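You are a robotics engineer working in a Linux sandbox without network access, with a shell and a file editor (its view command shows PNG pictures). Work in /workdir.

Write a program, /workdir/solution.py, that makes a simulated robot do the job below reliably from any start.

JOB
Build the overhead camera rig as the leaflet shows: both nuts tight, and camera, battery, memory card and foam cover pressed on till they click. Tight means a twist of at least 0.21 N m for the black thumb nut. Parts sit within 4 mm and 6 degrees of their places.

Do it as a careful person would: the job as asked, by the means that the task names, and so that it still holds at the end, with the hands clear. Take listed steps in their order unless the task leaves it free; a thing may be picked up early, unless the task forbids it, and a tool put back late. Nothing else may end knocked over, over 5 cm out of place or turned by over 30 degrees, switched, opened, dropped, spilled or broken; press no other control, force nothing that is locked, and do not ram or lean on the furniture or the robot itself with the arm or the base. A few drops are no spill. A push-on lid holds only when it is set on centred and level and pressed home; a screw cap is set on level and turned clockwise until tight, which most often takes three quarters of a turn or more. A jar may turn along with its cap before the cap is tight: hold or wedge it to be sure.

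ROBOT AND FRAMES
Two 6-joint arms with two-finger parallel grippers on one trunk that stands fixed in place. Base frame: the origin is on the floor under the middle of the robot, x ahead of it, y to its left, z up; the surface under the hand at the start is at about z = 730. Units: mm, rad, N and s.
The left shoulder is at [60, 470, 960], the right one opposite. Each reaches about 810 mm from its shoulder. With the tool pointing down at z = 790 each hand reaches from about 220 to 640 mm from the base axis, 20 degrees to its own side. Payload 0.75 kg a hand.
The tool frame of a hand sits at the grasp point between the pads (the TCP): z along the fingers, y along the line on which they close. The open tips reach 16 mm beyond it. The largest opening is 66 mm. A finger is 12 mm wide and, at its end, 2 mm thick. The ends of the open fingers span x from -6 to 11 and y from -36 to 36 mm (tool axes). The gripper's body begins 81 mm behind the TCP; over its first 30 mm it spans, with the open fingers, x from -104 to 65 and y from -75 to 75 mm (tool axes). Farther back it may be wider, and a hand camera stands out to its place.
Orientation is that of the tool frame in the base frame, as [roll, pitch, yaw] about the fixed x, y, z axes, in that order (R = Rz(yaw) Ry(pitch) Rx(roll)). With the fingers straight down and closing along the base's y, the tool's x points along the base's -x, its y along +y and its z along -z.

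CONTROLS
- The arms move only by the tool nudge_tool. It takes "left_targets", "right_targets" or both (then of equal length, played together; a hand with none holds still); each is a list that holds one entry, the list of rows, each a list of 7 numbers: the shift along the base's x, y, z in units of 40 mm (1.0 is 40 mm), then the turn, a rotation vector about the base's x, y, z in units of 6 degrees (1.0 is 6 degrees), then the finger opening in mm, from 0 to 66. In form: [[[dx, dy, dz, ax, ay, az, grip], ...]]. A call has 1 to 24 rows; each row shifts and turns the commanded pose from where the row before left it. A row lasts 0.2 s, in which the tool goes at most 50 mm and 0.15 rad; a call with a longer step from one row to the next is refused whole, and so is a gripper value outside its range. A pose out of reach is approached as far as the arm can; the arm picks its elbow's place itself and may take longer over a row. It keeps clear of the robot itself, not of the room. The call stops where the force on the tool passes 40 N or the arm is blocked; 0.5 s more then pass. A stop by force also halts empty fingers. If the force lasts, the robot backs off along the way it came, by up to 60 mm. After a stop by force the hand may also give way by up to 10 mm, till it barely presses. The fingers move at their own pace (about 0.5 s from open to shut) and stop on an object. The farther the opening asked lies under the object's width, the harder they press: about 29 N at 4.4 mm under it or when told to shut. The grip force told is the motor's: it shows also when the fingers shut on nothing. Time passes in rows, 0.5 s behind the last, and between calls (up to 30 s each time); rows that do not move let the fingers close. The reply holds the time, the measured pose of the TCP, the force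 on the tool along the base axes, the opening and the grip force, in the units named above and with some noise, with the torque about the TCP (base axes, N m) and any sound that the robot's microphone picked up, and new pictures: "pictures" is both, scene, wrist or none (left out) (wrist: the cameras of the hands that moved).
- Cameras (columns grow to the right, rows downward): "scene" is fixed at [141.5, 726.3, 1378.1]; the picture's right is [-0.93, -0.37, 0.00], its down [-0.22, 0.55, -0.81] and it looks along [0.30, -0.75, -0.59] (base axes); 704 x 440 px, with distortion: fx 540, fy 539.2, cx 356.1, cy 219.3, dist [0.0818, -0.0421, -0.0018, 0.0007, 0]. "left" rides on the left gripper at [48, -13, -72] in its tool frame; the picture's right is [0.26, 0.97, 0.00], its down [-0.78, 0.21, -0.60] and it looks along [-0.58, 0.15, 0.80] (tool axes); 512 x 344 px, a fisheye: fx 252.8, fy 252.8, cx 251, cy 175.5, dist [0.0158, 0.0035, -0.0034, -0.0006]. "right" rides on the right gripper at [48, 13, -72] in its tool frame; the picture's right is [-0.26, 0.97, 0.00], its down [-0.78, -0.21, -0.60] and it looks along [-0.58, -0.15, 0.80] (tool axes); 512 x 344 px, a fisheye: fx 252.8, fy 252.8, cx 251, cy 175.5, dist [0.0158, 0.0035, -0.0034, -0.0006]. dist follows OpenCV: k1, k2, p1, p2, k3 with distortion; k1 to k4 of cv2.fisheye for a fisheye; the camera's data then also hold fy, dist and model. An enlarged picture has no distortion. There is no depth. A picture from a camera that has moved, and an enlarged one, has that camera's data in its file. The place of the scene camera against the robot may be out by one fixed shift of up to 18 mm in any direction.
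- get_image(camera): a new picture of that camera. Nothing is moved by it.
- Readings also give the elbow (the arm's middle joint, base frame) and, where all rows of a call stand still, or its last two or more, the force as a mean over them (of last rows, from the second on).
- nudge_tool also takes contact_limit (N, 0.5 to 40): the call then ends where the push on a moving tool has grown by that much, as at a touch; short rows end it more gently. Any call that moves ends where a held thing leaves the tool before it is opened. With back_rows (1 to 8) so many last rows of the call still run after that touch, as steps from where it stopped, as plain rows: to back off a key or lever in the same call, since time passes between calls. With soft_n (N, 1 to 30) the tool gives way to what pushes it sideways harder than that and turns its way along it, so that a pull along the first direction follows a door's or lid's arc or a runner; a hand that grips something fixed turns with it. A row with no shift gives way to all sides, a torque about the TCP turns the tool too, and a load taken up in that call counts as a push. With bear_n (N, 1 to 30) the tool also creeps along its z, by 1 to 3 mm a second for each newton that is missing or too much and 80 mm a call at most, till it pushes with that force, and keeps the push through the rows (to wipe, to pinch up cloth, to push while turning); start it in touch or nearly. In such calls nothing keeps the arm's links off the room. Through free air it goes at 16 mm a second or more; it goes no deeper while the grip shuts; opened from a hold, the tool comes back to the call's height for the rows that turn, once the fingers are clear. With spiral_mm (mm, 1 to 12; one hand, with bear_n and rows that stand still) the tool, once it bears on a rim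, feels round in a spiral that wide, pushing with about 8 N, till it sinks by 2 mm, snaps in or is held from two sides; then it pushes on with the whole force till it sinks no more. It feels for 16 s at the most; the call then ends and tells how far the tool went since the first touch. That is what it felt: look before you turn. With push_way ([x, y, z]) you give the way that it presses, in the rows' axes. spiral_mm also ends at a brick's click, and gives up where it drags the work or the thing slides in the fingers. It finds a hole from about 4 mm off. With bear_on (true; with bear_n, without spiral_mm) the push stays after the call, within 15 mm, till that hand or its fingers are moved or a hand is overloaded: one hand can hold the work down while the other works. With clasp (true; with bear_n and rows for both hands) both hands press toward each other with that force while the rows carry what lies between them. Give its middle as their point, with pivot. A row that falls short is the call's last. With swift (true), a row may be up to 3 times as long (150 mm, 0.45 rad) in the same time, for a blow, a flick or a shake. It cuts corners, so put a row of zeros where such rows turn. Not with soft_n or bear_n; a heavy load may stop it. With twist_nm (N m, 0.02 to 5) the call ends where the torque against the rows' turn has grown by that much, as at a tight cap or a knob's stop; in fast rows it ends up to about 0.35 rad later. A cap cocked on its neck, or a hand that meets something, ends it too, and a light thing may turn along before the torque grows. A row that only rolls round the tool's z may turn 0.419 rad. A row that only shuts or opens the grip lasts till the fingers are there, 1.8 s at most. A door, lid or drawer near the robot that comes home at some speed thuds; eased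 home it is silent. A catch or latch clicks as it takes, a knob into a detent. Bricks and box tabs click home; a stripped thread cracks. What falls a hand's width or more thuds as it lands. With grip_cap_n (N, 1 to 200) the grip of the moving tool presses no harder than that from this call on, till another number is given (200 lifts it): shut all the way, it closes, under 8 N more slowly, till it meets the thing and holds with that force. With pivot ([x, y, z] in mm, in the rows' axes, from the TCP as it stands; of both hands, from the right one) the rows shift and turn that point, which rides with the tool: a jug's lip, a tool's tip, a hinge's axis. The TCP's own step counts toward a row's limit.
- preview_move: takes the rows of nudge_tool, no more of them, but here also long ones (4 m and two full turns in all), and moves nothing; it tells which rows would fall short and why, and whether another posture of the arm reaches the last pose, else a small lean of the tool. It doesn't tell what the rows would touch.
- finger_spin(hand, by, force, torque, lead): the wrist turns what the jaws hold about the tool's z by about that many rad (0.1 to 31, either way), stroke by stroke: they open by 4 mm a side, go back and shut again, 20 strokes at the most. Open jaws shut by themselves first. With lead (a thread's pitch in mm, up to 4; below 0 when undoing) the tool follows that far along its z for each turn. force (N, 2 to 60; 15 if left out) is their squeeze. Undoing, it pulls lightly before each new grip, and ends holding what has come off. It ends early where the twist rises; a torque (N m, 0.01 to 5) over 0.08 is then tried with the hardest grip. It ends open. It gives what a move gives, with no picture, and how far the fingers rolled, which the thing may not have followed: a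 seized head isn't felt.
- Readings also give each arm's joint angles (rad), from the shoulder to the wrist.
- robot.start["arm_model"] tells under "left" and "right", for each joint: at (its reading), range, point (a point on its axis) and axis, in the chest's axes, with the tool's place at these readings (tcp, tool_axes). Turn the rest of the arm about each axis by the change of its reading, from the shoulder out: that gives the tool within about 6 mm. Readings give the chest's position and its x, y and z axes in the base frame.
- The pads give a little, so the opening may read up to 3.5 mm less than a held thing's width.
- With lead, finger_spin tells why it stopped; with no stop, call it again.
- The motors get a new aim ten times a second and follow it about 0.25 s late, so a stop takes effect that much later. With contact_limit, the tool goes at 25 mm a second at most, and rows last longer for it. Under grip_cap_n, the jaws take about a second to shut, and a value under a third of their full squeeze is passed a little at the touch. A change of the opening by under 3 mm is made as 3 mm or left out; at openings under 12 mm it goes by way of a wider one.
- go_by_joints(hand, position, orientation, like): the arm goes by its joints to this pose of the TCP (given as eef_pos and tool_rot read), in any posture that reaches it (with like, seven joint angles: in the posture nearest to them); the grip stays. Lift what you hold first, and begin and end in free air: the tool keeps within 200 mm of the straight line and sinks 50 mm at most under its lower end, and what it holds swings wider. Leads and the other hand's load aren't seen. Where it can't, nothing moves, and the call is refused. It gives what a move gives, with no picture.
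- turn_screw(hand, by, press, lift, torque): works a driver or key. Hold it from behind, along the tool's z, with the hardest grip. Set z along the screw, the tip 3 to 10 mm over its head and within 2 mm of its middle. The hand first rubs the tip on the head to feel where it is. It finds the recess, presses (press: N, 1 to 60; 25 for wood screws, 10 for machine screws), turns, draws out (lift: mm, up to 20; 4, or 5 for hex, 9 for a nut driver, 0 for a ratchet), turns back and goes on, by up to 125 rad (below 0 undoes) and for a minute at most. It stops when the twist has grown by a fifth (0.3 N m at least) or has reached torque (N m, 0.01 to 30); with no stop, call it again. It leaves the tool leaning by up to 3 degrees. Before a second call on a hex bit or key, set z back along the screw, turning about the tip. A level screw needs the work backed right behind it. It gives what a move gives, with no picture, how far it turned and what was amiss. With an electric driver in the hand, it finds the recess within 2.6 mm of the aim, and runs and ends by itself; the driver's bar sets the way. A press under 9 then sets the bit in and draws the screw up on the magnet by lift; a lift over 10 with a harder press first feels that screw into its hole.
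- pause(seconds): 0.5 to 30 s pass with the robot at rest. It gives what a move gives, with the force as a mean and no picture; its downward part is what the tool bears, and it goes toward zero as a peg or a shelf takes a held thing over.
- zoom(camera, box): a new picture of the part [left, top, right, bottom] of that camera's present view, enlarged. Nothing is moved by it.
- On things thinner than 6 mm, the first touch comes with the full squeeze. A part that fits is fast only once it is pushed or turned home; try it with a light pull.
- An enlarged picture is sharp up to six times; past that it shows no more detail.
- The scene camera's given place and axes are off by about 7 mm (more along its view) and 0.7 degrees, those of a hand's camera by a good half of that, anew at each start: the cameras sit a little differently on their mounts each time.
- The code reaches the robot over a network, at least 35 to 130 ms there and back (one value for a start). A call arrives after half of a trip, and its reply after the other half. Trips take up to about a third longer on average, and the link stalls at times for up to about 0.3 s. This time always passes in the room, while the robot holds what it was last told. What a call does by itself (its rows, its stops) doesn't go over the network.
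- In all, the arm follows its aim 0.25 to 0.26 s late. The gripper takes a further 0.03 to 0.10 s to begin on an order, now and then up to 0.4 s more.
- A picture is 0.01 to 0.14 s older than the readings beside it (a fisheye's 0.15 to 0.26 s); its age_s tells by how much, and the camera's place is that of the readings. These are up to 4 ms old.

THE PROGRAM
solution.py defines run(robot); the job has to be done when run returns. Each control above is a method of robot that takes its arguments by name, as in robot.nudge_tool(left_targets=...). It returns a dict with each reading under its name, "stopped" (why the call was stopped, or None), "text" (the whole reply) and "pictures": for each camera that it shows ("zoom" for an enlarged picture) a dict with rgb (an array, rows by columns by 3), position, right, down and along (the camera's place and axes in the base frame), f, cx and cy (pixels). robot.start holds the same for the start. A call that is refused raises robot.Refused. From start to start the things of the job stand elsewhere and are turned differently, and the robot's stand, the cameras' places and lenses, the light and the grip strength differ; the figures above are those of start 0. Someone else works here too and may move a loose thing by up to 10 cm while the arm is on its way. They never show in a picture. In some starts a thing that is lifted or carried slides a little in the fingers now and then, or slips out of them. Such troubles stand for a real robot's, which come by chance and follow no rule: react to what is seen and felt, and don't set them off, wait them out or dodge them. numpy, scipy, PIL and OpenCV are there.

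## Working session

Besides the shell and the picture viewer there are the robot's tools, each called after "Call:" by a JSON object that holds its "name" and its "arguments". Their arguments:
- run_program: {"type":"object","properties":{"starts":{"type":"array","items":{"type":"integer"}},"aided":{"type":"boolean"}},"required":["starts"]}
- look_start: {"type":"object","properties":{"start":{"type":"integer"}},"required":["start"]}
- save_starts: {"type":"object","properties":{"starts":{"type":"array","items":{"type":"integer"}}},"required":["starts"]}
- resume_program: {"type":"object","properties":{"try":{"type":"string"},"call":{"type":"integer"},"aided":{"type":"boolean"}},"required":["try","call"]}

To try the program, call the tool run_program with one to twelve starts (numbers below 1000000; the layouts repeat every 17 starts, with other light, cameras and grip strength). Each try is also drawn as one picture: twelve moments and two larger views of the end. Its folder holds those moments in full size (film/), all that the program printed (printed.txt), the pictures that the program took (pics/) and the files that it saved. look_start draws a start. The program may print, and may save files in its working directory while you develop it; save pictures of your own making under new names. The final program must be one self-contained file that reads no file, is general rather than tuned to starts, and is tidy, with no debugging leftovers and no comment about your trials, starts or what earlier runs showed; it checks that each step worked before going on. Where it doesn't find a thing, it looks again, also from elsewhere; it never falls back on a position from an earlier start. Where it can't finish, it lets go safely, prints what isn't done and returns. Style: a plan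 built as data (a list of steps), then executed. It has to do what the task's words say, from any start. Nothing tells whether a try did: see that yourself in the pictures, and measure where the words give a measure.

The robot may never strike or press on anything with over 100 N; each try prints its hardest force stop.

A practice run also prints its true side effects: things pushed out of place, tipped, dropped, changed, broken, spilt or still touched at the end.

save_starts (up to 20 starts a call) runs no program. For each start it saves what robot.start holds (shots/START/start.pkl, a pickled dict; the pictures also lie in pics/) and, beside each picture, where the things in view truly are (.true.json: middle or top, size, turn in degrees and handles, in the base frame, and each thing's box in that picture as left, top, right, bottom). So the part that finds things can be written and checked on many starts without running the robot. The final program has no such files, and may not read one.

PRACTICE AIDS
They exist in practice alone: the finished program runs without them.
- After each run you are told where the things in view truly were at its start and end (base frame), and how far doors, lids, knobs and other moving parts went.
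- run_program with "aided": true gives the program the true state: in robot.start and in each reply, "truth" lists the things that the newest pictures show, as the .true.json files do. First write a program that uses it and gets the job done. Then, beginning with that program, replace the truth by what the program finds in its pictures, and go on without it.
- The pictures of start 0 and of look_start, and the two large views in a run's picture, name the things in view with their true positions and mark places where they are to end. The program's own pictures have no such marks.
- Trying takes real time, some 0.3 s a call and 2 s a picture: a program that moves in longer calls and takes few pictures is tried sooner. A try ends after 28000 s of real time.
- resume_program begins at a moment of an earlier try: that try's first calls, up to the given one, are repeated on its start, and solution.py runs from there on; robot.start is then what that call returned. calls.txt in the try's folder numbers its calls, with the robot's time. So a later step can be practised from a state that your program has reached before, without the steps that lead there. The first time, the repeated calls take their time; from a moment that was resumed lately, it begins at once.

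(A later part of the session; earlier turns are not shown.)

```bash
cd /workdir; cat src/d_parts.py; cat src/b_mesh.py
```

```text
# ---------------------------------------------------------------- the kit
# Each part has its origin in the middle of its underside and stands as it does in the finished rig.

TILTS = np.arange(-180, 180, 7.5)
TOWARD_TIP = np.array([0.23, 0, 1])
# Where the fingers meet a part, the heading along which they close (or from end to end), its width there,
# how poor a grip that is, how far the TCP stays behind that point, and the angles from which the hand may come.
Grip = namedtuple('Grip', 'point across width cost behind tilts', defaults=(0.0, 0.0, TILTS))
ENDS = None
# The cost of a grip that only serves to get a tumbled part off the board.
MAKESHIFT = 4.0


class Kind:
    """A part's outline, the blocks that bound it, its colour, how it may be gripped, how many turns about its upright
    axis leave it alike, the turns by which it may have tumbled, other poses in which it looks much the same,
    where it has a red tab, points on a sill at its foot, lines that run across its stripes, the radius of a collar on
    its underside, the flat tops that other things may fall on, its weight in N, the height of the props that it lies on,
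    and how far it gives in a grip."""

    def __init__(self, shape, blocks, colour, grips=(), turns=1, tumbles=(), twins=(), tab=None, sill=(), stripes=(),
                 collar=0, tops=(), weight=0.2, props=0, give=0):
        self.shape, self.blocks, self.colour, self.tops, self.sill = shape, np.array(blocks), colour, tops, sill
        self.twins, self.tab, self.stripes, self.collar, self.weight, self.give = twins, tab, stripes, collar, weight, give
        self.size = shape.high - shape.low
        self.rests = [shift(*-carry(T, shape.centre)[:2], props * (k == 0) - carry(T, shape.corners)[:, 2].min()) @ T
                      for k, T in enumerate((SAME, *tumbles))]
        self.alike = turn('z', np.arange(turns) * 360 / turns)
        self.round = turns > 4
        self.rock = np.minimum(60 / np.roll(np.maximum(self.size, np.roll(self.size, 1)), 1), 1.5)
        sizes = [np.abs(rest[:3, :3]) @ self.size for rest in self.rests]
        self.steady = [rest for rest, size in zip(self.rests, sizes) if size[2] < 2.6 * size[:2].min()]
        self.stands = self.steady[0] is self.rests[0]
        grasps = [(shift(*grip.point) @ (turn('x', 90) if grip.across is ENDS else turn('z', grip.across - 90))
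                   @ turn('z', flip) @ turn('y', -tilt) @ DOWN @ shift(*-grip.behind * TOWARD_TIP), grip.width, grip.cost)
                  for grip in grips for flip in ((0, 180) if turns == 1 or grip.across is ENDS else (0,))
                  for tilt in grip.tilts]
        self.grasps, self.widths, self.costs = (np.array([g[i] for g in grasps]) for i in range(3))

    def headings(self, rest, step):
        """A rest turned about the vertical in steps of about so many degrees, as far as the turns differ."""
        period = 360 / len(self.alike) if abs(rest[2, 2]) > 0.9 else 360
        return turn('z', np.linspace(0, period, int(np.ceil(period / step)), endpoint=False)) @ rest

    def rarity(self, T):
        """What a pose in a level frame loses for being unlikely: a part with a sill hardly ever lands on its head."""
        return 0.09 if self.sill and T[2, 2] < -0.9 else 0.0

    def standoff(self, grasps, width):
        """For each grasp, how far back the fingertips are clear of the part even if the hand is off to one side."""
        tips = np.array([span(-5, 10, -width / 2, width / 2, 0, 16)])
        near = [clearance(spread_blocks(grasps @ shift(z=-back), tips), self.blocks) < 6 for back in (36, 46, 56)]
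        return 36 + 10 * np.sum(near, 0)


def mark(sx, sy, z, y=0.0):
    """The outline of a flat rectangle on a level face."""
    return stack((sx, sy, z + 0.02), (sx - 0.02, sy - 0.02, z + 0.02), y=y)


def ring(r, z, y=0.0, n=32):
    """The outline of a flat circle on a level face."""
    return lathe((r, z + 0.02), (r - 0.01, z + 0.02), y=y, n=n)


def makeshift(across, width, *points, behind=11):
    return [Grip(point, across, width, MAKESHIFT, behind, TILTS[::2]) for point in points]


def by_edges(across, width, *points):
    """Grips with the very fingertips on the edges of a thin part that lies flat."""
    return [Grip(point, across, width, MAKESHIFT + abs(lean) / 10, 15.3 + abs(lean) / 10, np.arange(-180, 180, 90) + lean)
            for point in points for lean in (0, 7.5, -7.5, 15, -15, 25, -25)]


SIDES = (1, -1)
ON_FACE, ON_BACK, ON_SIDE, ON_FLANK, ON_HEAD = turn('y', 90), turn('y', -90), turn('x', 90), turn('x', -90), turn('x', 180)
POST_Y, POST_LENGTH, PLATE = 150, 190, 10

BOARD = Kind(
    Shape(box(380, 780, -12, 0), spacing=5),
    [block(380, 780, -12, 0), block(8, 100, 0, 14, -95)] + [block(56, 16, 0, 14, -95, s * 124) for s in SIDES], 'cream')

FOOT = Kind(
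    Shape(box(122.7, 343.2, 0, 10),
          *[stack((36, 36, 10), (36, 36, 55), (21, 21, 55), (21, 21, 10), y=s * POST_Y) for s in SIDES],
          lathe((45.75, 10.01), (42.75, 10.01), n=48), mark(30, 3, 10), mark(3, 30, 10), spacing=1.5),
    [block(124, 344, 0, 10)] + [block(36, 36, 10, 55, y=s * POST_Y) for s in SIDES], 'dark',
    [Grip((0, POST_Y, 42), across, 36) for across in (0, 90, 180, 270)], turns=2, tops=[(124, 344, PLATE)])

POST = Kind(
    Shape(stack((0, 0, 0), (16, 16, 0), (20, 20, 3), (20, 20, 187), (16, 16, 190), (0, 0, 190)),
          lathe((3.8, 190), (3.8, 205), (1.05, 214), (0, 214), n=16)),
    [block(20, 20, 0, 190), block(8, 8, 190, 214)], 'pale',
    [Grip((0, 0, z), 90, 20, abs(z - 120) / 100) for z in (60, 90, 120, 145, 170)] + [Grip((0, 0, 110), 90, 20, 1.5, 9)]
    + makeshift(90, 20, *[(0, 0, z) for z in (30, 60, 90, 140, 170)]),
    turns=4, tumbles=[ON_SIDE], twins=[shift(z=POST_LENGTH) @ ON_HEAD], weight=1.3)

SLEEVE = Kind(
    Shape(stack((30, 30, 0), (30, 30, 36), (21.4, 21.4, 36), (21.4, 21.4, 0), (30, 30, 0))),
    [block(30, 30, 0, 36)], 'red',
    [Grip((0, 0, z), 90, 30, cost) for z, cost in ((20, 0), (25, 0.2))] + [Grip((0, 0, 20), 90, 30, 1.5, 5)]
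    + makeshift(90, 30, (0, 0, 18), behind=17) + makeshift(ENDS, 36, (13, 0, 18), behind=4),
    turns=4, tumbles=[ON_SIDE])

PANEL = Kind(
    Shape(stack((30, 30, 0), (30, 30, 50), (21.35, 21.35, 50), (21.35, 21.35, 0), (30, 30, 0)),
          box(22.85, 58, 0, 50, x=26.4), *[box(8.9, 3.75, 0, 50, x=42.3, y=s * 27.1) for s in SIDES],
          *[box(4.05, 4, 3, 50, x=44.7, y=s * 23.25) for s in SIDES], box(8.9, 50.5, 0, 3, x=42.3), rough=0.3),
    [block(30, 30, 0, 50), block(23, 58, 0, 50, x=26.4)] + [block(9, 7.5, 0, 50, x=42.3, y=s * 25.2) for s in SIDES], 'dark',
    [Grip((26, 0, z), 90, 58, 0.6) for z in (30, 38)] + [Grip((-3, 0, z), 90, 30, 0.3) for z in (30, 38)]
    + makeshift(ENDS, 50, (26, 0, 25), (26, 15, 25), (26, -15, 25))
    + makeshift(90, 58, (26, 0, 25)) + makeshift(90, 30, (-3, 0, 25)),
    tumbles=[ON_FACE, ON_BACK, ON_SIDE, ON_FLANK, ON_HEAD], twins=[shift(z=50) @ ON_HEAD],
    sill=[(44.5, y, 1.5) for y in (-14, -7, 0, 7, 14)], weight=1.1)

DIFFUSER = Kind(
    Shape(stack((0, 0, 0), (1.2, 40, 0), (4, 48, 4), (4, 48, 60), (1.2, 40, 64), (0, 0, 64))),
    [block(4, 48, 0, 64)], 'pale',
    [Grip((0, y, z), 0, 4, abs(y) / 30) for y in (-14, 0, 14) for z in (30, 45, 58)]
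    + by_edges(90, 48, (0, 0, 14), (0, 0, 32), (0, 0, 50)),
    turns=2, tumbles=[ON_FACE, ON_SIDE])

MIC_Y = -95
BRIDGE = Kind(
    Shape(box(71.8, 79.1, 0, 7.9), ring(23.6, 7.9), *[box(35.75, 128.4, 0, 7.9, y=s * 103.8) for s in SIDES],
          *[box(53.7, 4, 7.9, 11.5, x=7.65, y=s * 31.5) for s in SIDES], box(5, 59, 7.9, 11.5, x=32),
          lathe((13.5, 7.9), (13.5, 26), (10.4, 26), (10.4, 7.9), y=MIC_Y),
          *[ring(4.95, 7.9, s * POST_Y, 16) for s in SIDES]),
    [span(-36, -24, -39.5, 39.5, 0, 8), span(24, 36, -39.5, 39.5, 0, 11), block(20, 20, 8, 26, y=MIC_Y)]
    + [block(*size, y=s * y) for size, y in (((36, 129, 0, 8), 103.5), ((48, 17, 0, 8), 31), ((48, 4, 8, 11), 31.5))
       for s in SIDES],
    'blue', [Grip((-29.3, -2, 4), 0, 13.5, cost, behind) for behind, cost in ((4, 0), (8, 0.3), (11, 0.8), (14, 3))],
    tumbles=[SAME], tops=[(72, 79, 10), (36, 336, 8)], weight=3.2, props=14)

NUT = Kind(
    Shape(lathe((4.3, 0), (8.2, 0), (8.2, 4.9), (13.3, 4.9), (14.7, 5.6), (14.7, 15), (13.55, 16), (4.3, 16), (4.3, 0)),
          rough=0.4),
    [block(15, 15, 0, 5), block(27, 27, 5, 16)], 'dark',
    [Grip((0, 0, 10.5), 90, 29, cost, behind) for behind, cost in ((2, 0), (5, 0.1), (8, 0.3), (10.5, 0.8))]
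    + [Grip((0, 0, 7.5), 90, 29, 2, 11)],
    turns=24, tumbles=[ON_HEAD, ON_SIDE], twins=[shift(z=16) @ ON_HEAD], collar=8.2)

LENS = Kind(
    Shape(box(55.1, 55.1, 46.4, 54.2), lathe((0, 0), (18.2, 0), (20.1, 3.7), (20.1, 46.4)), box(12, 15.5, 46.3, 54.2, x=-33.6),
          lathe((16.85, 54.2), (16.85, 59.7), (15.15, 62), (0, 62)), ring(11.95, 62), rough=0.35),
    [block(37, 37, 0, 46), block(56, 56, 46, 54), block(31, 31, 54, 62), block(12, 16, 46, 54, x=-34)], 'dark',
    [Grip((0, 0, 50.3), 90, 55, cost, behind) for behind, cost in ((12, 0), (15, 0.3))]
    + [Grip((0, s * 17, 50.3), 0, 55, 1.2, 13) for s in SIDES]
    + [Grip((0, 0, 24), across, 40, 1) for across in range(0, 180, 30)],
    tumbles=[*turn('y', (80, -65)), *turn('x', (80, -80)), ON_HEAD], twins=turn('z', (90, 180, 270)),
    tab=(-34.5, 0, 51), weight=2.2)

CARD_Y, BATTERY_Y = 36, -28.2
CAMERA = Kind(
    Shape(box(55.7, 96, 0, 42), mark(31.8, 5.5, 42, y=CARD_Y), mark(37.85, 19.75, 42, y=BATTERY_Y),
          mark(44.4, 40.3, 42, y=7.2), lathe((17.99, -0.02), (18, -0.02))),
    [block(56, 96, 0, 42)], 'grey',
    [Grip((0, y, z), 0, 56, abs(y) / 30 + (z - 22) / 30, 10) for y in (-16, 0, 16) for z in (22, 30)]
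    + makeshift(ENDS, 42, (8, 0, 21), (-8, 0, 21)) + makeshift(0, 56, (0, 30, 21), (0, -30, 21)),
    tumbles=[ON_FACE, ON_BACK, ON_HEAD], twins=[turn('z', 180), *shift(z=42) @ ON_HEAD @ turn('z', (0, 180))],
    tab=(-26.9, 0, 8), weight=2.5)

CARD = Kind(
    Shape(box(29.9, 3.8, 0, 38)), [block(30, 4, 0, 38)], 'yellow',
    [Grip((0, 0, z), 90, 4, cost) for z, cost in ((30, 0), (34, 0.2), (38, 0.5))]
    + by_edges(0, 30, (0, 0, 10), (0, 0, 28)) + by_edges(ENDS, 38, (0, 0, 19)),
    turns=2, tumbles=[ON_SIDE, ON_FACE], twins=[shift(z=38) @ ON_HEAD], stripes=[[(-11, 0, 4), (11, 0, 4)]])

BATTERY = Kind(
    Shape(box(35.9, 17.9, 0, 42)), [block(36, 18, 0, 42)], 'green',
    [Grip((0, 0, z), 90, 18, cost) for z, cost in ((32, 0), (37, 0.2), (41, 0.5))]
    + [Grip((0, 0, 30), across, width, 2, 10) for across, width in ((0, 36), (90, 18))] + makeshift(ENDS, 42, (0, 0, 21)),
    turns=2, tumbles=[ON_FACE, ON_SIDE], twins=[shift(z=42) @ ON_HEAD],
    stripes=[[(-13, s * 9, 6), (13, s * 9, 6)] for s in SIDES])

MIC = Kind(
    Shape(lathe((0, 0), (7, 0), (9, 3), (9, 72.5), (7, 76), (0, 76))), [block(17, 17, 0, 76)], 'pale',
    [Grip((0, 0, z), 90, 18) for z in (48, 60)] + [Grip((0, 0, 48), 90, 18, 1.5, 10)]
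    + makeshift(90, 18, (0, 0, 12), (0, 0, 66)),
    turns=24, tumbles=[ON_SIDE], twins=[shift(z=76) @ ON_HEAD], stripes=[[(0, 0, 55), (0, 0, 70)]])

FOAM = Kind(
    Shape(lathe((0, 28), (11, 28), (11, 0), (15, 0), (16.5, 3.1), (16.5, 28), (13, 35.1), (10.5, 36.4), (0, 37)), rough=0.4),
    [block(30, 30, 0, 36)], 'orange',
    [Grip((0, 0, z), 90, 33, cost) for z, cost in ((18, 0), (21, 0.4))] + [Grip((0, 0, 18), 90, 33, 1.5, 4)],
    turns=24, tumbles=[ON_SIDE, ON_HEAD], twins=[shift(z=36) @ ON_HEAD], give=5)

POST_RACK, DIFFUSER_RACK, TRAY = (
    Kind(Shape(box(sx, sy, 0, top)), [block(sx, sy, 0, top)], 'brown', turns=turns, tops=[(sx, sy, top)])
    for sx, sy, top, turns in ((60, 132, 28, 2), (66, 84, 24.5, 2), (56, 144, 18, 1)))

# The kit's racks, where they usually stand on the board, and what they hold.
RACKS = [('post rack', POST_RACK, shift(125, 290), [('post', POST, shift(0, s * 40, 5)) for s in SIDES]),
         ('diffuser rack', DIFFUSER_RACK, shift(-100, 325),
          [('diffuser', DIFFUSER, shift(0, s * 25, 4) @ turn('z', 90)) for s in SIDES]),
         ('tray', TRAY, shift(125, -290), [('microphone', MIC, shift(0, 50, 4)), ('memory card', CARD, shift(0, 0, 6)),
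                                           ('battery', BATTERY, shift(0, -50, 8))])]
LOOSE = [('bridge', BRIDGE), ('foot', FOOT), ('camera', CAMERA), ('light panel', PANEL), ('light panel', PANEL),
         ('lens', LENS), ('sleeve', SLEEVE), ('sleeve', SLEEVE), ('foam cover', FOAM), ('nut', NUT), ('nut', NUT)]


# ---------------------------------------------------------------- shapes

def rect(sx, sy, z, x=0.0, y=0.0):
    return np.array([(x + a * sx / 2, y + b * sy / 2, z) for a, b in ((1, 1), (-1, 1), (-1, -1), (1, -1))])


def circle(r, z, x=0.0, y=0.0, n=32):
    a = np.arange(n) * 2 * np.pi / n
    r = r * (1 + (np.pi / n) ** 2 / 3)
    return np.c_[x + r * np.cos(a), y + r * np.sin(a), np.full(n, float(z))]


def box(sx, sy, z0, z1, x=0.0, y=0.0):
    return [rect(0, 0, z0, x, y), rect(sx, sy, z0, x, y), rect(sx, sy, z1, x, y), rect(0, 0, z1, x, y)]


def stack(*levels, x=0.0, y=0.0):
    """Rectangles (sx, sy, z), listed from the bottom up the outside and then down the inside."""
    return [rect(sx, sy, z, x, y) for sx, sy, z in levels]


def lathe(*levels, x=0.0, y=0.0, n=32):
    """Circles (r, z), listed from the bottom up the outside and then down the inside."""
    return [circle(r, z, x, y, n) for r, z in levels]


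def loft_parts(v):
    """The triangles of a loft, and its edges: their two ends and the normals of the faces on either side."""
    w = np.roll(v, -1, 1)
    normal = unit(np.cross(w[1:] - v[:-1], v[1:] - w[:-1]))
    closed = np.allclose(v[0], v[-1])
    before = np.concatenate([normal[-1:] if closed else -normal[:1], normal])
    after = np.concatenate([normal, -normal[-1:]])
    triangles = [np.stack(t, 2).reshape(-1, 3, 3) for t in ((v[:-1], w[:-1], w[1:]), (v[:-1], w[1:], v[1:]))]
    edges = [np.stack([v, w, before, after], 2)[:len(v) - closed], np.stack([v[:-1], v[1:], np.roll(normal, 1, 1), normal], 2)]
    return np.concatenate(triangles), np.concatenate([e.reshape(-1, 4, 3) for e in edges])


def edge_samples(edges, spacing, others):
    """Points along the edges, each with its tangent and its two normals; none where one of the other boxes joins flush."""
    length = norm(edges[:, 1] - edges[:, 0], 1)
    count = np.ceil(length / spacing - 0.013).astype(int) * ((length > 0.3) & ((edges[:, 2] * edges[:, 3]).sum(1) < 0.9995))
    k = np.repeat(np.arange(len(edges)), count)
    along = (np.arange(len(k)) - np.repeat(np.cumsum(count) - count, count) + 0.5) / count[k]
    start, end, a, b = edges[k].swapaxes(0, 1)
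    points = start + along[:, None] * (end - start)

    def filled(way):
        probes = points[:, None] + 0.2 * way[:, None]
        return ((probes > others[:, 0]) & (probes < others[:, 1])).all(2).any(1)

    flush = (np.abs((a * b).sum(1)) < 0.1) & (filled(a - b) | filled(b - a)) & ~filled(a + b)
    return np.stack([points, unit(end - start), a, b], 1)[~flush]


class Shape:
    """A body made of lofts (lists of rings): its triangles, and sample points on its edges.
    The true outline may stray from it by about rough mm."""

    def __init__(self, *lofts, spacing=1.0, rough=0.2):
        self.lofts = lofts = [np.array(loft, float) for loft in lofts]
        self.rough = rough
        triangles, edges = zip(*map(loft_parts, lofts))
        t = np.concatenate(triangles)
        self.triangles = t[norm(np.cross(t[:, 1] - t[:, 0], t[:, 2] - t[:, 0]), 1) > 1e-6]
        boxes = np.array([(v.min((0, 1)), v.max((0, 1)) if v.shape[1] == 4 else v.min((0, 1))) for v in lofts])
        samples = np.concatenate([edge_samples(e, spacing, np.delete(boxes, i, 0)) for i, e in enumerate(edges)])
        self.points, self.tangent, self.sides = samples[:, 0], samples[:, 1], samples[:, 2:]
        self.sharp = self.sides.prod(1).sum(1) < 0.88
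        corners = self.triangles.reshape(-1, 3)
        self.low, self.high = corners.min(0), corners.max(0)
        self.centre = (self.low + self.high) / 2
        self.corners = np.array(list(itertools.product(*zip(self.low, self.high))))

    def squeezed(self, axis, share):
        """The body flattened along an axis to a share of its width."""
        return Shape(*[loft - (1 - share) * (loft @ axis)[..., None] * axis for loft in self.lofts], rough=self.rough)


def hidden(points, triangles, slack=0.6):
    """Which points lie behind any of the triangles, all in the camera's frame."""
    a, b, c = triangles[:, 0], triangles[:, 1], triangles[:, 2]
    planes = np.stack([np.cross(b, c), np.cross(c, a), np.cross(a, b)])
    volume = (planes[0] * a).sum(1)
    front = volume < -1e-6
    planes = (planes[:, front] / volume[front, None]).astype(np.float32)
    nearer = (points - slack * unit(points)).astype(np.float32)
    u, v, w = (nearer @ p.T for p in planes)
    return ((np.minimum(np.minimum(u, v), w) > 1e-5) & (u + v + w > 1)).any(1)


# ---------------------------------------------------------------- blocks (convex bodies of 8 corners)

BLOCK_FACES = np.array([(0, 2, 1), (0, 3, 2), (4, 5, 6), (4, 6, 7)]
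                       + [t for i, j in ((0, 1), (1, 2), (2, 3), (3, 0)) for t in ((i, j, j + 4), (i, j + 4, i + 4))])
BLOCK_EDGES = np.array([(1, -1, -1, 1, 1, -1, -1, 1), (1, 1, -1, -1, 1, 1, -1, -1), (-1, -1, -1, -1, 1, 1, 1, 1)], np.float32)
NO_BLOCKS = np.zeros((0, 8, 3))
FAR = 30.0


def block(sx, sy, z0, z1, x=0.0, y=0.0):
    return np.r_[rect(sx, sy, z0, x, y), rect(sx, sy, z1, x, y)]


def span(x0, x1, y0, y1, z0, z1):
    return block(x1 - x0, y1 - y0, z0, z1, (x0 + x1) / 2, (y0 + y1) / 2)


def spread_blocks(poses, blocks):
    """The blocks (b, 8, 3) at each of the poses (n, 4, 4), as (n, b, 8, 3)."""
    return blocks @ poses[:, None, :3, :3].swapaxes(-1, -2) + poses[:, None, None, :3, 3]


def clearance(moving, fixed):
    """For each set of moving blocks a lower bound, FAR at most, of its distance from the fixed ones."""
    moving, fixed = moving.astype(np.float32), fixed.astype(np.float32)
    result = np.full(len(moving), FAR, np.float32)
    if not len(moving) or not len(fixed):
        return result
    low, high, bottom, top = moving.min(2), moving.max(2), fixed.min(1), fixed.max(1)
    apart = np.full(low.shape[:2] + (len(fixed),), -np.inf, np.float32)
    for c in range(3):
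        apart = np.maximum(apart, np.maximum(low[:, :, None, c] - top[:, c], bottom[:, c] - high[:, :, None, c]))
    pairs = np.argwhere(apart < FAR)
    for first in range(0, len(pairs), 8000):
        i, j, k = pairs[first:first + 8000].T
        a, b = moving[i, j], fixed[k]
        edges = np.concatenate([BLOCK_EDGES @ a, BLOCK_EDGES @ b], 1)
        one, other = np.triu_indices(6, 1)
        axes = np.cross(edges[:, one], edges[:, other])
        axes /= np.sqrt((axes ** 2).sum(2, keepdims=True)) + 1e-3
        along = np.ascontiguousarray((np.concatenate([a, b], 1) @ axes.swapaxes(1, 2)).swapaxes(0, 1))
        pa, pb = along[:8], along[8:]
        parted = np.maximum(pa.min(0) - pb.max(0), pb.min(0) - pa.max(0)).max(1)
        np.minimum.at(result, i, np.maximum(parted, apart[i, j, k]))
    return result
```

```bash
cd /workdir; cat src/j_find.py
```

```text
# ---------------------------------------------------------------- finding things

HALF_BOARD, BOARD_HEIGHT = BOARD.size[:2] / 2, BOARD.size[2]
BRIDGE_ON_BOARD = shift(-95, 0, 14)
SEARCHED = np.array([span(-200, 270, -520, 520, -12, 40)])
SURE_FIT, CLEAR_FIT = 0.55, 0.65
# For the left hand, and mirrored for the right: a place on the board, the way to look at it, and from how far.
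BEARINGS = [((0, 0), (1, -0.5, -2), 380), ((40, 0), (0, -1, -1.5), 380), ((-50, 0), (0, 0, -1), 400),
            ((0, 40), (1, 0, -1), 380), ((60, -40), (0.5, -0.5, -1), 420), ((-40, 0), (0.5, 0.3, -1), 340)]
SURVEY = [((20, 100), (1, 0, -1), 400), ((-110, 200), (0, 0, -1), 330), ((20, 330), (0.5, 0, -1), 330)]
SEARCH_SPOTS = np.array([(x, y) for y in (380, -380, 190, -190, 0) for x in (-110, 80)], float)


def let_down(kind, T, half, drop):
    """A pose on the plane of a slab's top let down on the slab, beside it or across its edge; and whether it is level."""
    centre, corners = carry(T, kind.shape.centre)[:2], carry(T, kind.blocks).reshape(-1, 3)
    i = np.argmax(np.abs(centre) - half)
    outward = np.eye(3)[i] * np.sign(centre[i])
    beyond = corners[corners[:, 2] < corners[:, 2].min() + 2] @ outward - half[i]
    over = abs(centre[i]) - half[i]
    if over < 0:
        return T, over < -8
    if beyond.min() > 0:
        return shift(z=-drop) @ T, beyond.min() > 4
    edge = pose(outward * half[i])
    tip = rotation(np.cross((0, 0, 1), outward) * np.arcsin(drop / max(beyond.max(), 30)))
    return edge @ pose(R=tip) @ inv(edge) @ T, False


class Finder(Traveller):
    """Searches pictures for things whose places are not known."""

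    def __init__(self, robot):
        super().__init__(robot)
        self.bridge, self.foot = [self.add(name, kind) for name, kind in LOOSE][:2]
        self.probe = Frame(self.belief)

    def grounds(self, kind):
        """The big things on the board that a thing of this kind may have fallen on."""
        fallen = self.foot.built and (kind is BRIDGE or not kind.tops)
        return [t for t in self.things if fallen and t.known and t.kind.tops and t.kind is not kind and is_low(t.blocks).any()]

    def laid(self, kind, T):
        """A pose on the board's plane let down on a big thing, the board or the table; and whether it is level.
        One that is given on the table's plane stays there."""
        if carry(T, kind.shape.corners)[:, 2].min() < -BOARD_HEIGHT / 2:
            return T, False
        for ground in self.grounds(kind):
            frame = upright(inv(self.board.T) @ ground.T)
            local = shift(z=frame[2, 3]) @ inv(frame) @ T
            for sx, sy, top in ground.kind.tops:
                if ground is self.foot:
                    on_top, level = let_down(kind, local, (sx / 2, sy / 2), top)
                    if carry(on_top, kind.shape.centre)[2] > carry(T, kind.shape.centre)[2] - top + 1.5:
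                        return shift(z=top) @ frame @ on_top, level
                elif (np.abs(carry(local, kind.shape.centre)[:2]) < (sx / 2, sy / 2)).all():
                    return shift(z=top) @ frame @ local, False
        return let_down(kind, T, HALF_BOARD, BOARD_HEIGHT)

    def lay(self, frame, kind, T, mm, leans):
        """Believe that a part's frame lies within so many mm of this pose on the board's plane, or leans on something there."""
        T, level = self.laid(kind, T)
        T, loose = self.board.T @ shift(z=10 * leans) @ T, 12 if leans else 0.3 if level else 5
        frame.put(None, T, (mm, mm, loose + 0.1), (loose, loose, mm), axes=SAME, about=carry(T, kind.shape.centre))

    def patches(self, hand, picture, thing):
        """How well each pixel has the thing's colour, and which pixels show a ground where nothing known stands."""
        view, grounds = inv(hand.camera.T) @ self.board.T, self.grounds(thing.kind)
        free = ~picture.cover(self.screen(picture, hand, [t for t in self.things if t.rides_on(thing)], grounds), 3)
        if self.surveyed:
            free &= picture.cover(carry(view, SEARCHED)) & ~picture.cover(carry(view, ROUND_BOARD[::2]), 6)
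        tops = [free & picture.cover(carry(inv(hand.camera.T), t.blocks[is_low(t.blocks)]), 3) for t in grounds]
        tint = picture.tint(thing.kind.colour, free & picture.cover(carry(view, BOARD.blocks[:1])) & ~np.any(tops, 0))
        for ground, top in zip(grounds, tops):
            odd = picture.stands_out(top) if top.any() else 1
            tint[top] *= odd
            free[top] = ground is self.foot or odd > 0.3
        return tint * free, free

    def guesses(self, hand, picture, thing, rests):
        """Poses on the board's plane at which the thing's outline fits a patch of its colour, the best first."""
        kind, view = thing.kind, inv(hand.camera.T) @ self.board.T
        eye, tint = inv(view), self.patches(hand, picture, thing)[0]

        def under(pixel, T):
            """T shifted so that, once it is let down, its middle shows at the pixel."""
            ray, centre = eye[:3, :3] @ picture.rays(pixel), carry(shift(z=22) @ T, kind.shape.centre)
            for _ in range(3):
                T = shift(*(eye[:3, 3] + ray * (centre[2] - eye[2, 3]) / min(ray[2], -0.1) - centre)[:2]) @ T
                centre = carry(self.laid(kind, T)[0], kind.shape.centre)
            return T

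        def hugs_board(T):
            return 0.25 < (np.abs(carry(T, kind.shape.centre)[:2]) - HALF_BOARD).max() / kind.size.max() < 0.8

        scale = picture.f * -eye[2, 2] / eye[2, 3]
        density = cv2.GaussianBlur(cv2.resize(tint, None, fx=0.25, fy=0.25, interpolation=cv2.INTER_AREA),
                                   (0, 0), max(scale * np.sort(kind.size)[1] / 13, 1))
        peaks = np.argwhere((density > 0.25) & (density >= cv2.dilate(density, np.ones((7, 7)))))
        peaks = peaks[np.argsort(-density[peaks[:, 0], peaks[:, 1]])[:5], ::-1] * 4.0 + 1.5
        found, wide = [], cv2.dilate(tint, None, iterations=3)
        beside = [(peak, rest) for peak in peaks for rest in shift(z=-BOARD_HEIGHT) @ rests if hugs_board(under(peak, rest))]
        for peak, rest in [*itertools.product(peaks, rests), *beside]:
            for T in kind.headings(rest, 600 / scale / norm((rest[:3, :3] @ kind.size)[:2])):
                T = under(peak, T)
                for fit in picture.slide(kind.shape, view @ self.laid(kind, T)[0], scale * (0.3 * kind.size.max() + 5), 1):
                    score = fit.score * (0.4 + 0.6 * picture.sample(wide, picture.project(fit.points)).mean())
                    found.append((score, under(picture.project(carry(fit.T, kind.shape.centre)), T)))
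        best = []
        for score, T in sorted(found, key=lambda guess: -guess[0]):
            if len(best) < 6 and score > 0.2 and all(norm(gap(T, other) * (1, 1, 1, 30, 30, 30)) > 12 for other in best):
                best.append(T)
        before = inv(self.board.T) @ thing.T
        return [max(T @ kind.alike, key=lambda turned: (turned * before)[:3, :3].sum()) for T in best]

    def judge(self, hand, picture, thing, guesses, tumbled):
        """Fit the thing from each guess: how well its edges, its silhouette and its colour agree, the guess, the fit,
        and whether it leans on something; the best first."""
        shape, (tint, free) = thing.kind.shape, self.patches(hand, picture, thing)
        judged = []
        for (T, start), leans in itertools.product(guesses, (False, True) if tumbled else [False]):
            self.lay(self.probe, thing.kind, T, 6, leans)
            prior, spread = inv(hand.camera.T) @ self.probe.T, self.belief.spread(self.probe, hand.camera)
            fit = picture.settle(shape, prior if start is None else start, prior, spread, 8)
            fit = picture.polish(shape, fit, prior, spread) if fit.score > 0.35 - 0.1 * leans else fit
            inner = picture.cover(carry(fit.T, shape.triangles))
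            near, far = (cv2.dilate(inner.astype(np.uint8), None, iterations=n) > 0 for n in (3, 8))
            shown = (inner & free).sum() / (inner.sum() + 1)
            shown *= picture.inside(picture.project(carry(fit.T, shape.points))).mean()
            if shown > 0.6 and len(fit.points):
                rim = picture.sample(cv2.erode(np.float32(inner), None, iterations=2), picture.project(fit.points)) < 0.9
                colour = tint[inner & free].mean() - tint[far & ~near].mean()
                bonus = picture.mark_bonus(thing.kind, fit.T) - thing.kind.rarity(T)
                bonus -= TWIN_MARGIN * (T[2, 2] < 0.9) + 0.15 * leans
                edges = np.average(fit.matches, weights=1 + 2 * rim)
                judged.append((edges + 0.3 * (colour + shown - 1.7) + bonus, T, fit, leans))
        return sorted(judged, key=lambda entry: -entry[0])

    def search(self, hand, picture, thing, tumbled):
        """Look for the thing all over a wide picture, and make sure of it in an enlarged one."""
        kind = thing.kind
        rests = kind.rests if self.setbacks > 1 else kind.steady if tumbled or kind is FOAM else kind.steady[:1]
        judged = self.judge(hand, picture, thing, [(T, None) for T in self.guesses(hand, picture, thing, rests)], tumbled)
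        if not judged or judged[0][0] < SURE_FIT - 0.1:
            return False
        place = judged[0][2].T
        close = self.snap(hand, np.concatenate([carry(hand.camera.T @ place @ twin, kind.shape.corners)
                                                for twin in (SAME, *kind.twins)]))
        guesses = [(T, fit.T) for worth, T, fit, _ in judged[:4] if worth > judged[0][0] - 0.2]
        guesses += [(judged[0][1] @ twin, fit.T) for twin in kind.twins
                    for fit in close.slide(kind.shape, place @ twin, 6 * close.f / place[2, 3], 1)]
        judged = self.judge(hand, close, thing, guesses, tumbled)
        if not judged or judged[0][0] < (SURE_FIT if hand.bearings else CLEAR_FIT):
            return False
        _, T, fit, leans = judged[0]
        self.lay(thing, kind, T, 60, leans)
        self.accept(hand, thing, fit)
        thing.known, thing.sightings = True, thing.sightings + 1
        return True

    def lay_out_kit(self):
        """The bridge's props tell where the board is, and the board where to look for the racks."""
        T = upright(self.bridge.T) @ inv(BRIDGE_ON_BOARD)
        self.board.put(None, shift(z=BOARD_Z - T[2, 3]) @ T, (40, 40, 0.3), (0.1, 0.1, 10))
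        self.belief.update(self.board, self.bridge, inv(BRIDGE_ON_BOARD), np.diag([4, 4, 4, 1e5, 1e5, 1e5]), 0, 0)
        self.board.known = self.surveyed = True
        for name, kind, place, contents in RACKS:
            rack = self.add(name, kind)
            rack.put(self.board, self.board.T @ place, (5, 5, 0.3), (0.2, 0.2, 2))
            rack.known = True
            for part_name, part_kind, slot in contents:
                part = self.add(part_name, part_kind)
                part.put(rack, rack.T @ slot, (0.6, 0.6, 0.5), (0.8, 0.8, 1.5))
                part.known, part.sightings = True, 1

    def overview(self, hand, spot, direction, distance):
        """A wide picture of a spot on the board, given as for the left hand; None if there is no place to take it from."""
        mirror = np.array([1, hand.sign, 1])
        q = self.viewpoint(hand, carry(self.board.T, (*spot, 0) * mirror), distance, facing(direction * mirror), self.things)
        if q is not None:
            hand.grip = hand.grip if hand.holds else WIDEST
            self.travel(hand, q)
            return self.snap(hand)

    def take_bearings(self, hand, *view):
        """Learn how the arm's readings are off from a picture of the bridge and the foot, if they fit it clearly."""
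        picture, seen = self.overview(hand, *view), False
        for thing in (self.bridge, self.foot) if picture else ():
            if thing.known:
                seen |= bool(self.sight(hand, picture, thing, CLEAR_FIT))
            elif thing is self.bridge or self.surveyed:
                seen |= self.search(hand, picture, thing, False)
            if self.bridge.known and not self.surveyed:
                self.lay_out_kit()
        hand.bearings += seen and self.foot.known

    def scan(self, hand, *view, tumbled=False):
        """Take a wide picture of a place: sight the known things in it, and search it for the others."""
        picture, absent = self.overview(hand, *view), set()
        if picture is None:
            return
        for thing in sorted(self.things, key=lambda thing: thing not in (self.bridge, self.foot)):
            if thing.known and not any(thing.rides_on(h) for h in self.hands):
                thing.sightings += bool(self.sight(hand, picture, thing, SURE_FIT))
        for thing in self.things:
            if not (thing.known or thing.kind in absent or self.search(hand, picture, thing, tumbled)):
                absent.add(thing.kind)

    def survey(self):
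        """Calibrate the arms on the big parts, and find everything else."""
        for hand in self.hands:
            self.set_grip(hand, 24, 3)
            self.check_mount(hand)
            hand.grip = WIDEST
        for view, hand in itertools.product(BEARINGS, self.hands):
            if hand.bearings < 2:
                self.take_bearings(hand, *view)
        if not all(hand.bearings for hand in self.hands):
            raise Trouble('the bridge and the foot do not show clearly')
        for view, hand in itertools.product(SURVEY, self.hands):
            self.scan(hand, *view)
        for thing in self.things:
            if thing.kind.colour == 'brown' and not thing.sightings:
                thing.known = False
        for thing in self.things:
            if not self.find(thing):
                raise Trouble('the %s is nowhere to be seen' % thing.name)

    def outlook(self, x, y, distance):
        """The free hand nearest to a spot on the board, and a view of that spot from a chance direction."""
        hand = min(self.hands, key=lambda hand: (bool(hand.holds or hand.way_out), -y * hand.sign))
        return hand, (x, y * hand.sign), (*self.chance.uniform(-0.5, 0.5, 2) + (0.4, -0.3), -1), distance

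    def find(self, thing):
        """Search for a thing from ever other places, first round where it was last believed to be; True once it is known."""
        spots = list(SEARCH_SPOTS)
        if thing.sightings:
            last = np.clip(carry(inv(self.board.T), thing.centre)[:2], -HALF_BOARD, HALF_BOARD)
            spots = sorted(spots + [last, last], key=lambda spot: norm(spot - last))
        for x, y in spots:
            if not thing.known:
                self.scan(*self.outlook(x, y, 300), tumbled=thing.sightings + self.setbacks > 0)
        return thing.known

    def relocate(self, thing):
        """Make sure of the place of a rack or of the foot; True if it has been moved, with all that stands in it."""
        before = thing.T
        for _ in range(4):
            hand, *view = self.outlook(*(inv(self.board.T) @ before)[:2, 3], 280 + 0.4 * thing.kind.size.max())
            picture = self.overview(hand, *view)
            if picture and (self.sight(hand, picture, thing, SURE_FIT) or self.search(hand, picture, thing, False)):
                break
        return norm(gap(before, thing.T) * (1, 1, 1, 100, 100, 100)) > 5
```

```bash
cd /workdir; cat src/m_skill.py
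```

```text
# ---------------------------------------------------------------- taking and leaving things

# How a thing may have moved in the fingers: a slide downward in mm and a swivel in degrees.
SLIPS = [(mm, 0) for mm in range(0, 46, 2)] + [(0, s * degrees) for degrees in range(6, 70, 6) for s in SIDES]
# A thing that lies lower than this, in mm, is taken with the fingertips resting on what it lies on.
FLAT = 8
# So far under a thing's width, in mm, the fingers press with all their force on what is hard, and gently on foam.
SQUEEZE = 13


def around(point, size):
    return point + block(2 * size, 2 * size, -size, size)


class Handler(Planner):
    """Picks things up, passes them from hand to hand and sets them down."""

    def lose(self, thing):
        thing.put(None, thing.T, 30, 20)
        thing.known = False

    def face(self, hand, thing):
        """Bring the hand's camera to see the thing from the side; False if there is no place to do so."""
        q = self.viewpoint(hand, thing.centre, 130 + thing.kind.size.max(), lambda cameras: 3 * np.abs(cameras[:, 2, 2] + 0.45),
                           (thing, thing.parent))
        if q is not None:
            self.travel(hand, q)
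        return q is not None

    def inspect(self, hand, thing, critical=False):
        """Look at a thing close by; if it is not there, it is lost. A critical look tells a loose thing from
        its look-alike poses, and for some setbacks asks for a sure fit."""
        critical = critical and thing.parent is None and not thing.built
        for _ in range(2):
            picture = self.snap(hand, thing.blocks.reshape(-1, 3))
            if critical:
                self.tell_apart(hand, picture, thing)
            if self.sight(hand, picture, thing, SURE_FIT if critical and self.setbacks < 3 else GOOD_FIT) is not False:
                return
            thing.doubt(4, 4, about=thing.centre)
        carried_off = (thing.built or thing.support is not thing) and self.relocate(thing.support)
        if not (carried_off or thing.built or thing.parent in self.hands):
            self.lose(thing)
        raise Trouble('the %s is not as it was' % thing.name)

    def reconsider(self, thing):
        """Look afresh, from a chance direction, at a loose thing that seems to offer no grip."""
        hand, *view = self.outlook(*carry(inv(self.board.T), thing.centre)[:2], 220)
        if self.overview(hand, *view):
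            thing.doubt(3, 3, about=thing.centre)
            self.inspect(hand, thing, critical=True)

    def square_up(self, hand, local, mm, degrees):
        """What the fingers grip is square and centred between them, but may slide and swivel there by about so much."""
        tool, across = inv(local), hand.hold.grasp[:3, 1]
        tool = pose(tool[:3, 3] - across * (across @ (tool[:3, 3] - hand.hold.grasp[:3, 3])),
                    rotation(np.cross(tool[:3, 1], across)) @ tool[:3, :3])
        hand.holds.put(hand, hand.T @ inv(tool), (mm, 0.35, mm), (0.5, degrees, 0.5), hand.T, hand.T[:3, 3])

    def fit_in_fingers(self, hand, eye, picture, *place):
        """Fit the held thing near a place in the fingers, given as to square_up: the evidence, the fit and that place."""
        self.square_up(hand, *place)
        fit = self.match(eye, picture, hand.holds)
        return picture.evidence(fit) if fit and fit.score > 0.35 else 0.0, fit, place

    def likely_slips(self, hand, eye, picture, local):
        """The few places in the fingers, after a slip from the given one, at which the held thing fits the picture best."""
        thing, view, down = hand.holds, inv(eye.camera.T) @ hand.T, unit(-hand.T[2, :3] * (1, 0, 1))
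        places = [shift(*mm * down) @ turn('y', degrees) @ local for mm, degrees in SLIPS
                  if mm < 0.6 * thing.kind.size.max() and not thing.kind.give]
        fits = [(picture.evidence(fit), place) for place in places for fit in picture.slide(thing.shape, view @ place, 12, 1)]
        return [local] + [place for _, place in sorted(fits, key=lambda entry: -entry[0])[:3]]

    def sight_in_fingers(self, hand, eye):
        """Find, with one hand's camera, how the thing sits in the fingers; False if it does not show."""
        before = centre = hand.holds.local
        picture = self.snap(eye, hand.holds.blocks.reshape(-1, 3), 20)
        best = self.fit_in_fingers(hand, eye, picture, before, 1.2, 2.5)
        while True:
            slipped = max((self.fit_in_fingers(hand, eye, picture, place, 3, 5)
                           for place in self.likely_slips(hand, eye, picture, centre)), key=lambda entry: entry[0])
            if slipped[0] <= 1.1 * best[0] + 15:
                break
            best, centre = slipped, inv(hand.T) @ eye.camera.T @ slipped[1].T
        self.square_up(hand, *best[2])
        if best[0] > 0:
            self.accept(eye, hand.holds, best[1])
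        return best[0] > 0

    def check_hold(self, hand, eye=None):
        """Make sure that the thing is still in the fingers, and find how it sits there; True if it has barely moved.
        The eye of the other hand looks too, if it is at hand."""
        thing, before = hand.holds, hand.holds.local
        if not hand.gripping:
            raise Trouble('the %s has slipped out' % thing.name)
        self.square_up(hand, before, 1.5, 3)
        seen = [self.sight_in_fingers(hand, looker) for looker in (None if hand.blind else hand, eye) if looker]
        if seen and not any(seen):
            raise Trouble('the %s does not show in the fingers' % thing.name)
        return norm(gap(inv(before), inv(thing.local)) * (1, 1, 1, 40, 40, 40)) < 5

    def home_in(self, hand, goal, mm):
        """Go to a pose, and make up for what the arm falls short of it; gives how far off it still is."""
        for _ in range(3):
            self.glide({hand: goal}, 9)
            off = norm(gap(hand.T, goal)[:3])
            if not mm < off < 7:
                break
        return off

    def approach(self, hold, thing):
        """Bring the open fingers round the thing, by sight."""
        hand, planned = hold.hand, hold.T @ hold.grasp
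        grasp = inv(thing.T) @ planned
        hand.hold, hand.grip = hold._replace(grasp=grasp, before=None), opening_for(hold.width)
        self.travel(hand, hold.q[-1], hold.q)
        self.inspect(hand, thing, critical=True)
        if norm(gap(planned, thing.T @ grasp) * (1, 1, 1, 50, 50, 50)) > 9:
            raise Trouble('the %s lies otherwise than it seemed to' % thing.name)
        self.home_in(hand, thing.T @ grasp @ shift(z=4 - hold.back), 2.5)
        self.inspect(hand, thing)
        hand.way_out = [thing.T @ grasp @ shift(z=-hold.back)]
        if self.home_in(hand, thing.T @ grasp, 1.6) > 3:
            thing.doubt(3, 4, about=thing.centre)
            raise Trouble('the fingers do not get round the %s' % thing.name)

    def shut(self, hand, thing):
        width = hand.hold.width
        with contextlib.suppress(Stopped):
            self.set_grip(hand, width - SQUEEZE, 4)
        if not hand.gripping or not width - 2 * thing.kind.give - 7 < hand.opening < width + 3:
            hand.grip = opening_for(width)
            thing.doubt(3, 4, about=thing.centre)
            raise Trouble('the fingers did not shut on the %s' % thing.name)

    def swivel(self, thing):
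        """Turn a loose thing that offers no grip to where it does, by shutting the fingers on it askew."""
        middle = pose(thing.centre)
        for degrees in (12, -12, 22, -22, 32, -32):
            T = middle @ turn('z', degrees) @ inv(middle) @ thing.T
            hold = cheapest(hold for hand in self.hands
                            for hold in self.placed(self.grasps(hand, thing, True), thing, T, lift_for(thing)))
            if hold is not NO_HOLD:
                self.approach(hold, thing)
                self.shut(hold.hand, thing)
                thing.put(None, T, 3, 4, about=thing.centre)
                return self.release(hold.hand)

    def take_over(self, hand, thing):
        kind, hold = thing.kind, hand.hold
        hand.holds, hand.blind = thing, hand.hides(kind, inv(hold.grasp), hold.width)
        if kind.give:
            thing.shape = kind.shape.squeezed(hold.grasp[:3, 1], hand.opening / hold.width)
        self.square_up(hand, inv(hand.T) @ thing.T, 1.2, 2.5)

    def pick(self, thing, hold):
        """Take a thing and lift it clear. If it works the fingers apart or together, or is seen to stay mostly behind,
        it has slid in them, and is put back by feel."""
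        hand, rise = hold.hand, lift_for(thing)
        self.approach(hold, thing)
        if np.ptp(thing.blocks[..., 2]) < FLAT:
            self.glide({hand: shift(z=-3) @ hand.T}, 3, free=False)
        self.shut(hand, thing)
        parent, place, bottom = thing.parent, thing.T, thing.blocks[..., 2].min()
        if parent is not None:
            parent.doubt((1.5, 1.5, 0), (0, 0, 1))
        self.take_over(hand, thing)
        grasp, opening, hand.way_out = inv(thing.local), hand.opening, [shift(z=rise) @ hand.T]
        self.back_out(hand, 8)
        worked = hand.gripping and abs(hand.opening - opening) > 0.9
        if not worked and self.check_hold(hand):
            return
        risen = thing.blocks[..., 2].min() - bottom
        if worked or risen < rise / 2 and norm((inv(thing.local) - grasp)[:3, 3]) > 8:
            with contextlib.suppress(Stopped):
                self.lead(hand, hand.q, [shift(*(place - thing.T)[:2, 3], -risen - 1) @ hand.T], 4, contact_limit=12)
            thing.put(parent, place, 1.5, 1.5)
            self.release(hand)
            raise Trouble('the %s slid in the fingers' % thing.name)
        self.glide({hand: shift(z=max(rise - risen, 0)) @ hand.T}, 8)

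    def back_out(self, hand, pace=12.0):
        """Leave a tight place by the way that was noted on going in."""
        while hand.way_out:
            self.glide({hand: hand.way_out.pop(0)}, pace)

    def release(self, hand):
        hand.holds = None
        self.set_grip(hand, opening_for(hand.hold.width), 3)
        hand.way_out = [hand.T @ shift(z=-hand.hold.back)]
        self.back_out(hand)

    def confirm_hold(self, hand, eye=None):
        if not self.check_hold(hand, eye):
            raise Trouble('the %s has moved in the fingers' % hand.holds.name)

    def bring(self, hold, station):
        self.travel(hold.hand, hold.q[station], hold.q)
        self.confirm_hold(hold.hand)

    def hand_over(self, thing, give, take):
        self.bring(give, 0)
        T = thing.T @ inv(give.T) @ take.T
        take = take._replace(T=T, q=[nearest(take.hand.angles(T @ take.grasp @ shift(z=-take.back)), take.q[-1])])
        self.approach(take, thing)
        self.shut(take.hand, thing)
        take.hand.way_out = []
        self.take_over(take.hand, thing)
        self.release(give.hand)
        self.check_hold(take.hand)

    def set_down(self, thing, hold):
        hand = hold.hand
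        self.bring(hold, -3)
        goal = hold.T @ inv(thing.local)
        hand.way_out = [shift(z=25) @ goal]
        self.glide({hand: shift(z=6) @ goal})
        self.glide({hand: shift(z=-1.5) @ goal}, 4, free=False)
        thing.put(None, shift(z=hold.T[2, 3] - thing.T[2, 3]) @ upright(thing.T), (1.5, 1.5, 0.4), (0.3, 0.3, 2))
        self.release(hand)
        self.inspect(hand, thing)

    def lay_aside(self, thing, hand):
        """Put down what the hand holds on a free part of the board, however it sits in the fingers, to be found afresh."""
        hold = hand.hold._replace(cost=0.0, grasp=inv(thing.local))
        tools = turn('z', np.arange(0, 360, 30))[:, None] @ turn('y', np.arange(-90, 91, 7.5)) @ DOWN
        ways = tools.reshape(-1, 4, 4) @ thing.local
        corners = spread_blocks(ways, thing.kind.blocks).reshape(len(ways), -1, 3)
        ways = shift(*-corners.mean(1).T[:2], 2 - corners[..., 2].min(1)) @ ways
        rests = np.array(thing.kind.steady)[:, None] @ thing.kind.alike
        askew = 1 - (ways[:, 2, :3] @ rests[..., 2, :3].reshape(-1, 3).T).max(1)
        places = np.array([shift(x, y) for x in range(-120, 121, 40) for y in range(-320, 321, 40)])
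        poses = (places[:, None] @ ways).reshape(-1, 4, 4)
        inside = (np.abs(spread_blocks(poses, thing.kind.blocks)[..., :2]) < HALF_BOARD - 30).all((1, 2, 3))
        poses, askew = self.board.T @ poses[inside], np.tile(askew, len(places))[inside]
        cost = strain(hand.angles(poses @ hold.grasp)).min(1) + 100 * askew + np.abs(poses[:, 1, 3]) / 150
        cost += self.chance.random(len(poses))
        poses, cost = poses[np.argsort(cost)[:3000]], np.sort(cost)[:3000]
        others = np.concatenate([t.blocks[t is self.board:] for t in self.things if t.known and t is not thing])
        room = clearance(spread_blocks(poses, thing.kind.blocks), others)
        for height, T in itertools.product((0, 6, 12), poses[np.argsort(cost + 30 / np.maximum(room - 5, 0.1))[:150]]):
            for there in self.placed([hold], thing, shift(z=height) @ T, 25):
                self.travel(hand, there.q[-3], there.q)
                self.glide({hand: there.T @ hold.grasp}, 5, free=False)
                self.lose(thing)
                return self.release(hand)
        raise Trouble('there is no room to lay the %s aside' % thing.name)

    def empty_hands(self):
        for hand in self.hands:
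            if hand.holds:
                self.lay_aside(hand.holds, hand)

    def withdraw(self):
        self.empty_hands()
        for hand in self.hands:
            hand.grip = WIDEST
            self.park(hand)

    def recover(self, setbacks):
        """After a trouble: note what has left the fingers, get the hands into free air and look at what they hold.
        Every few setbacks they put it down, for a fresh grip."""
        self.setbacks = setbacks
        for hand in self.hands:
            if hand.holds and not hand.gripping:
                self.lose(hand.holds)
                hand.holds, hand.way_out = None, hand.way_out or [hand.T]
            if not hand.holds and hand.way_out:
                self.set_grip(hand, opening_for(hand.hold.width), 3)
            self.back_out(hand)
            if hand.holds:
                with contextlib.suppress(Trouble):
                    self.check_hold(hand)
        if setbacks % 4 == 0:
            self.empty_hands()
```

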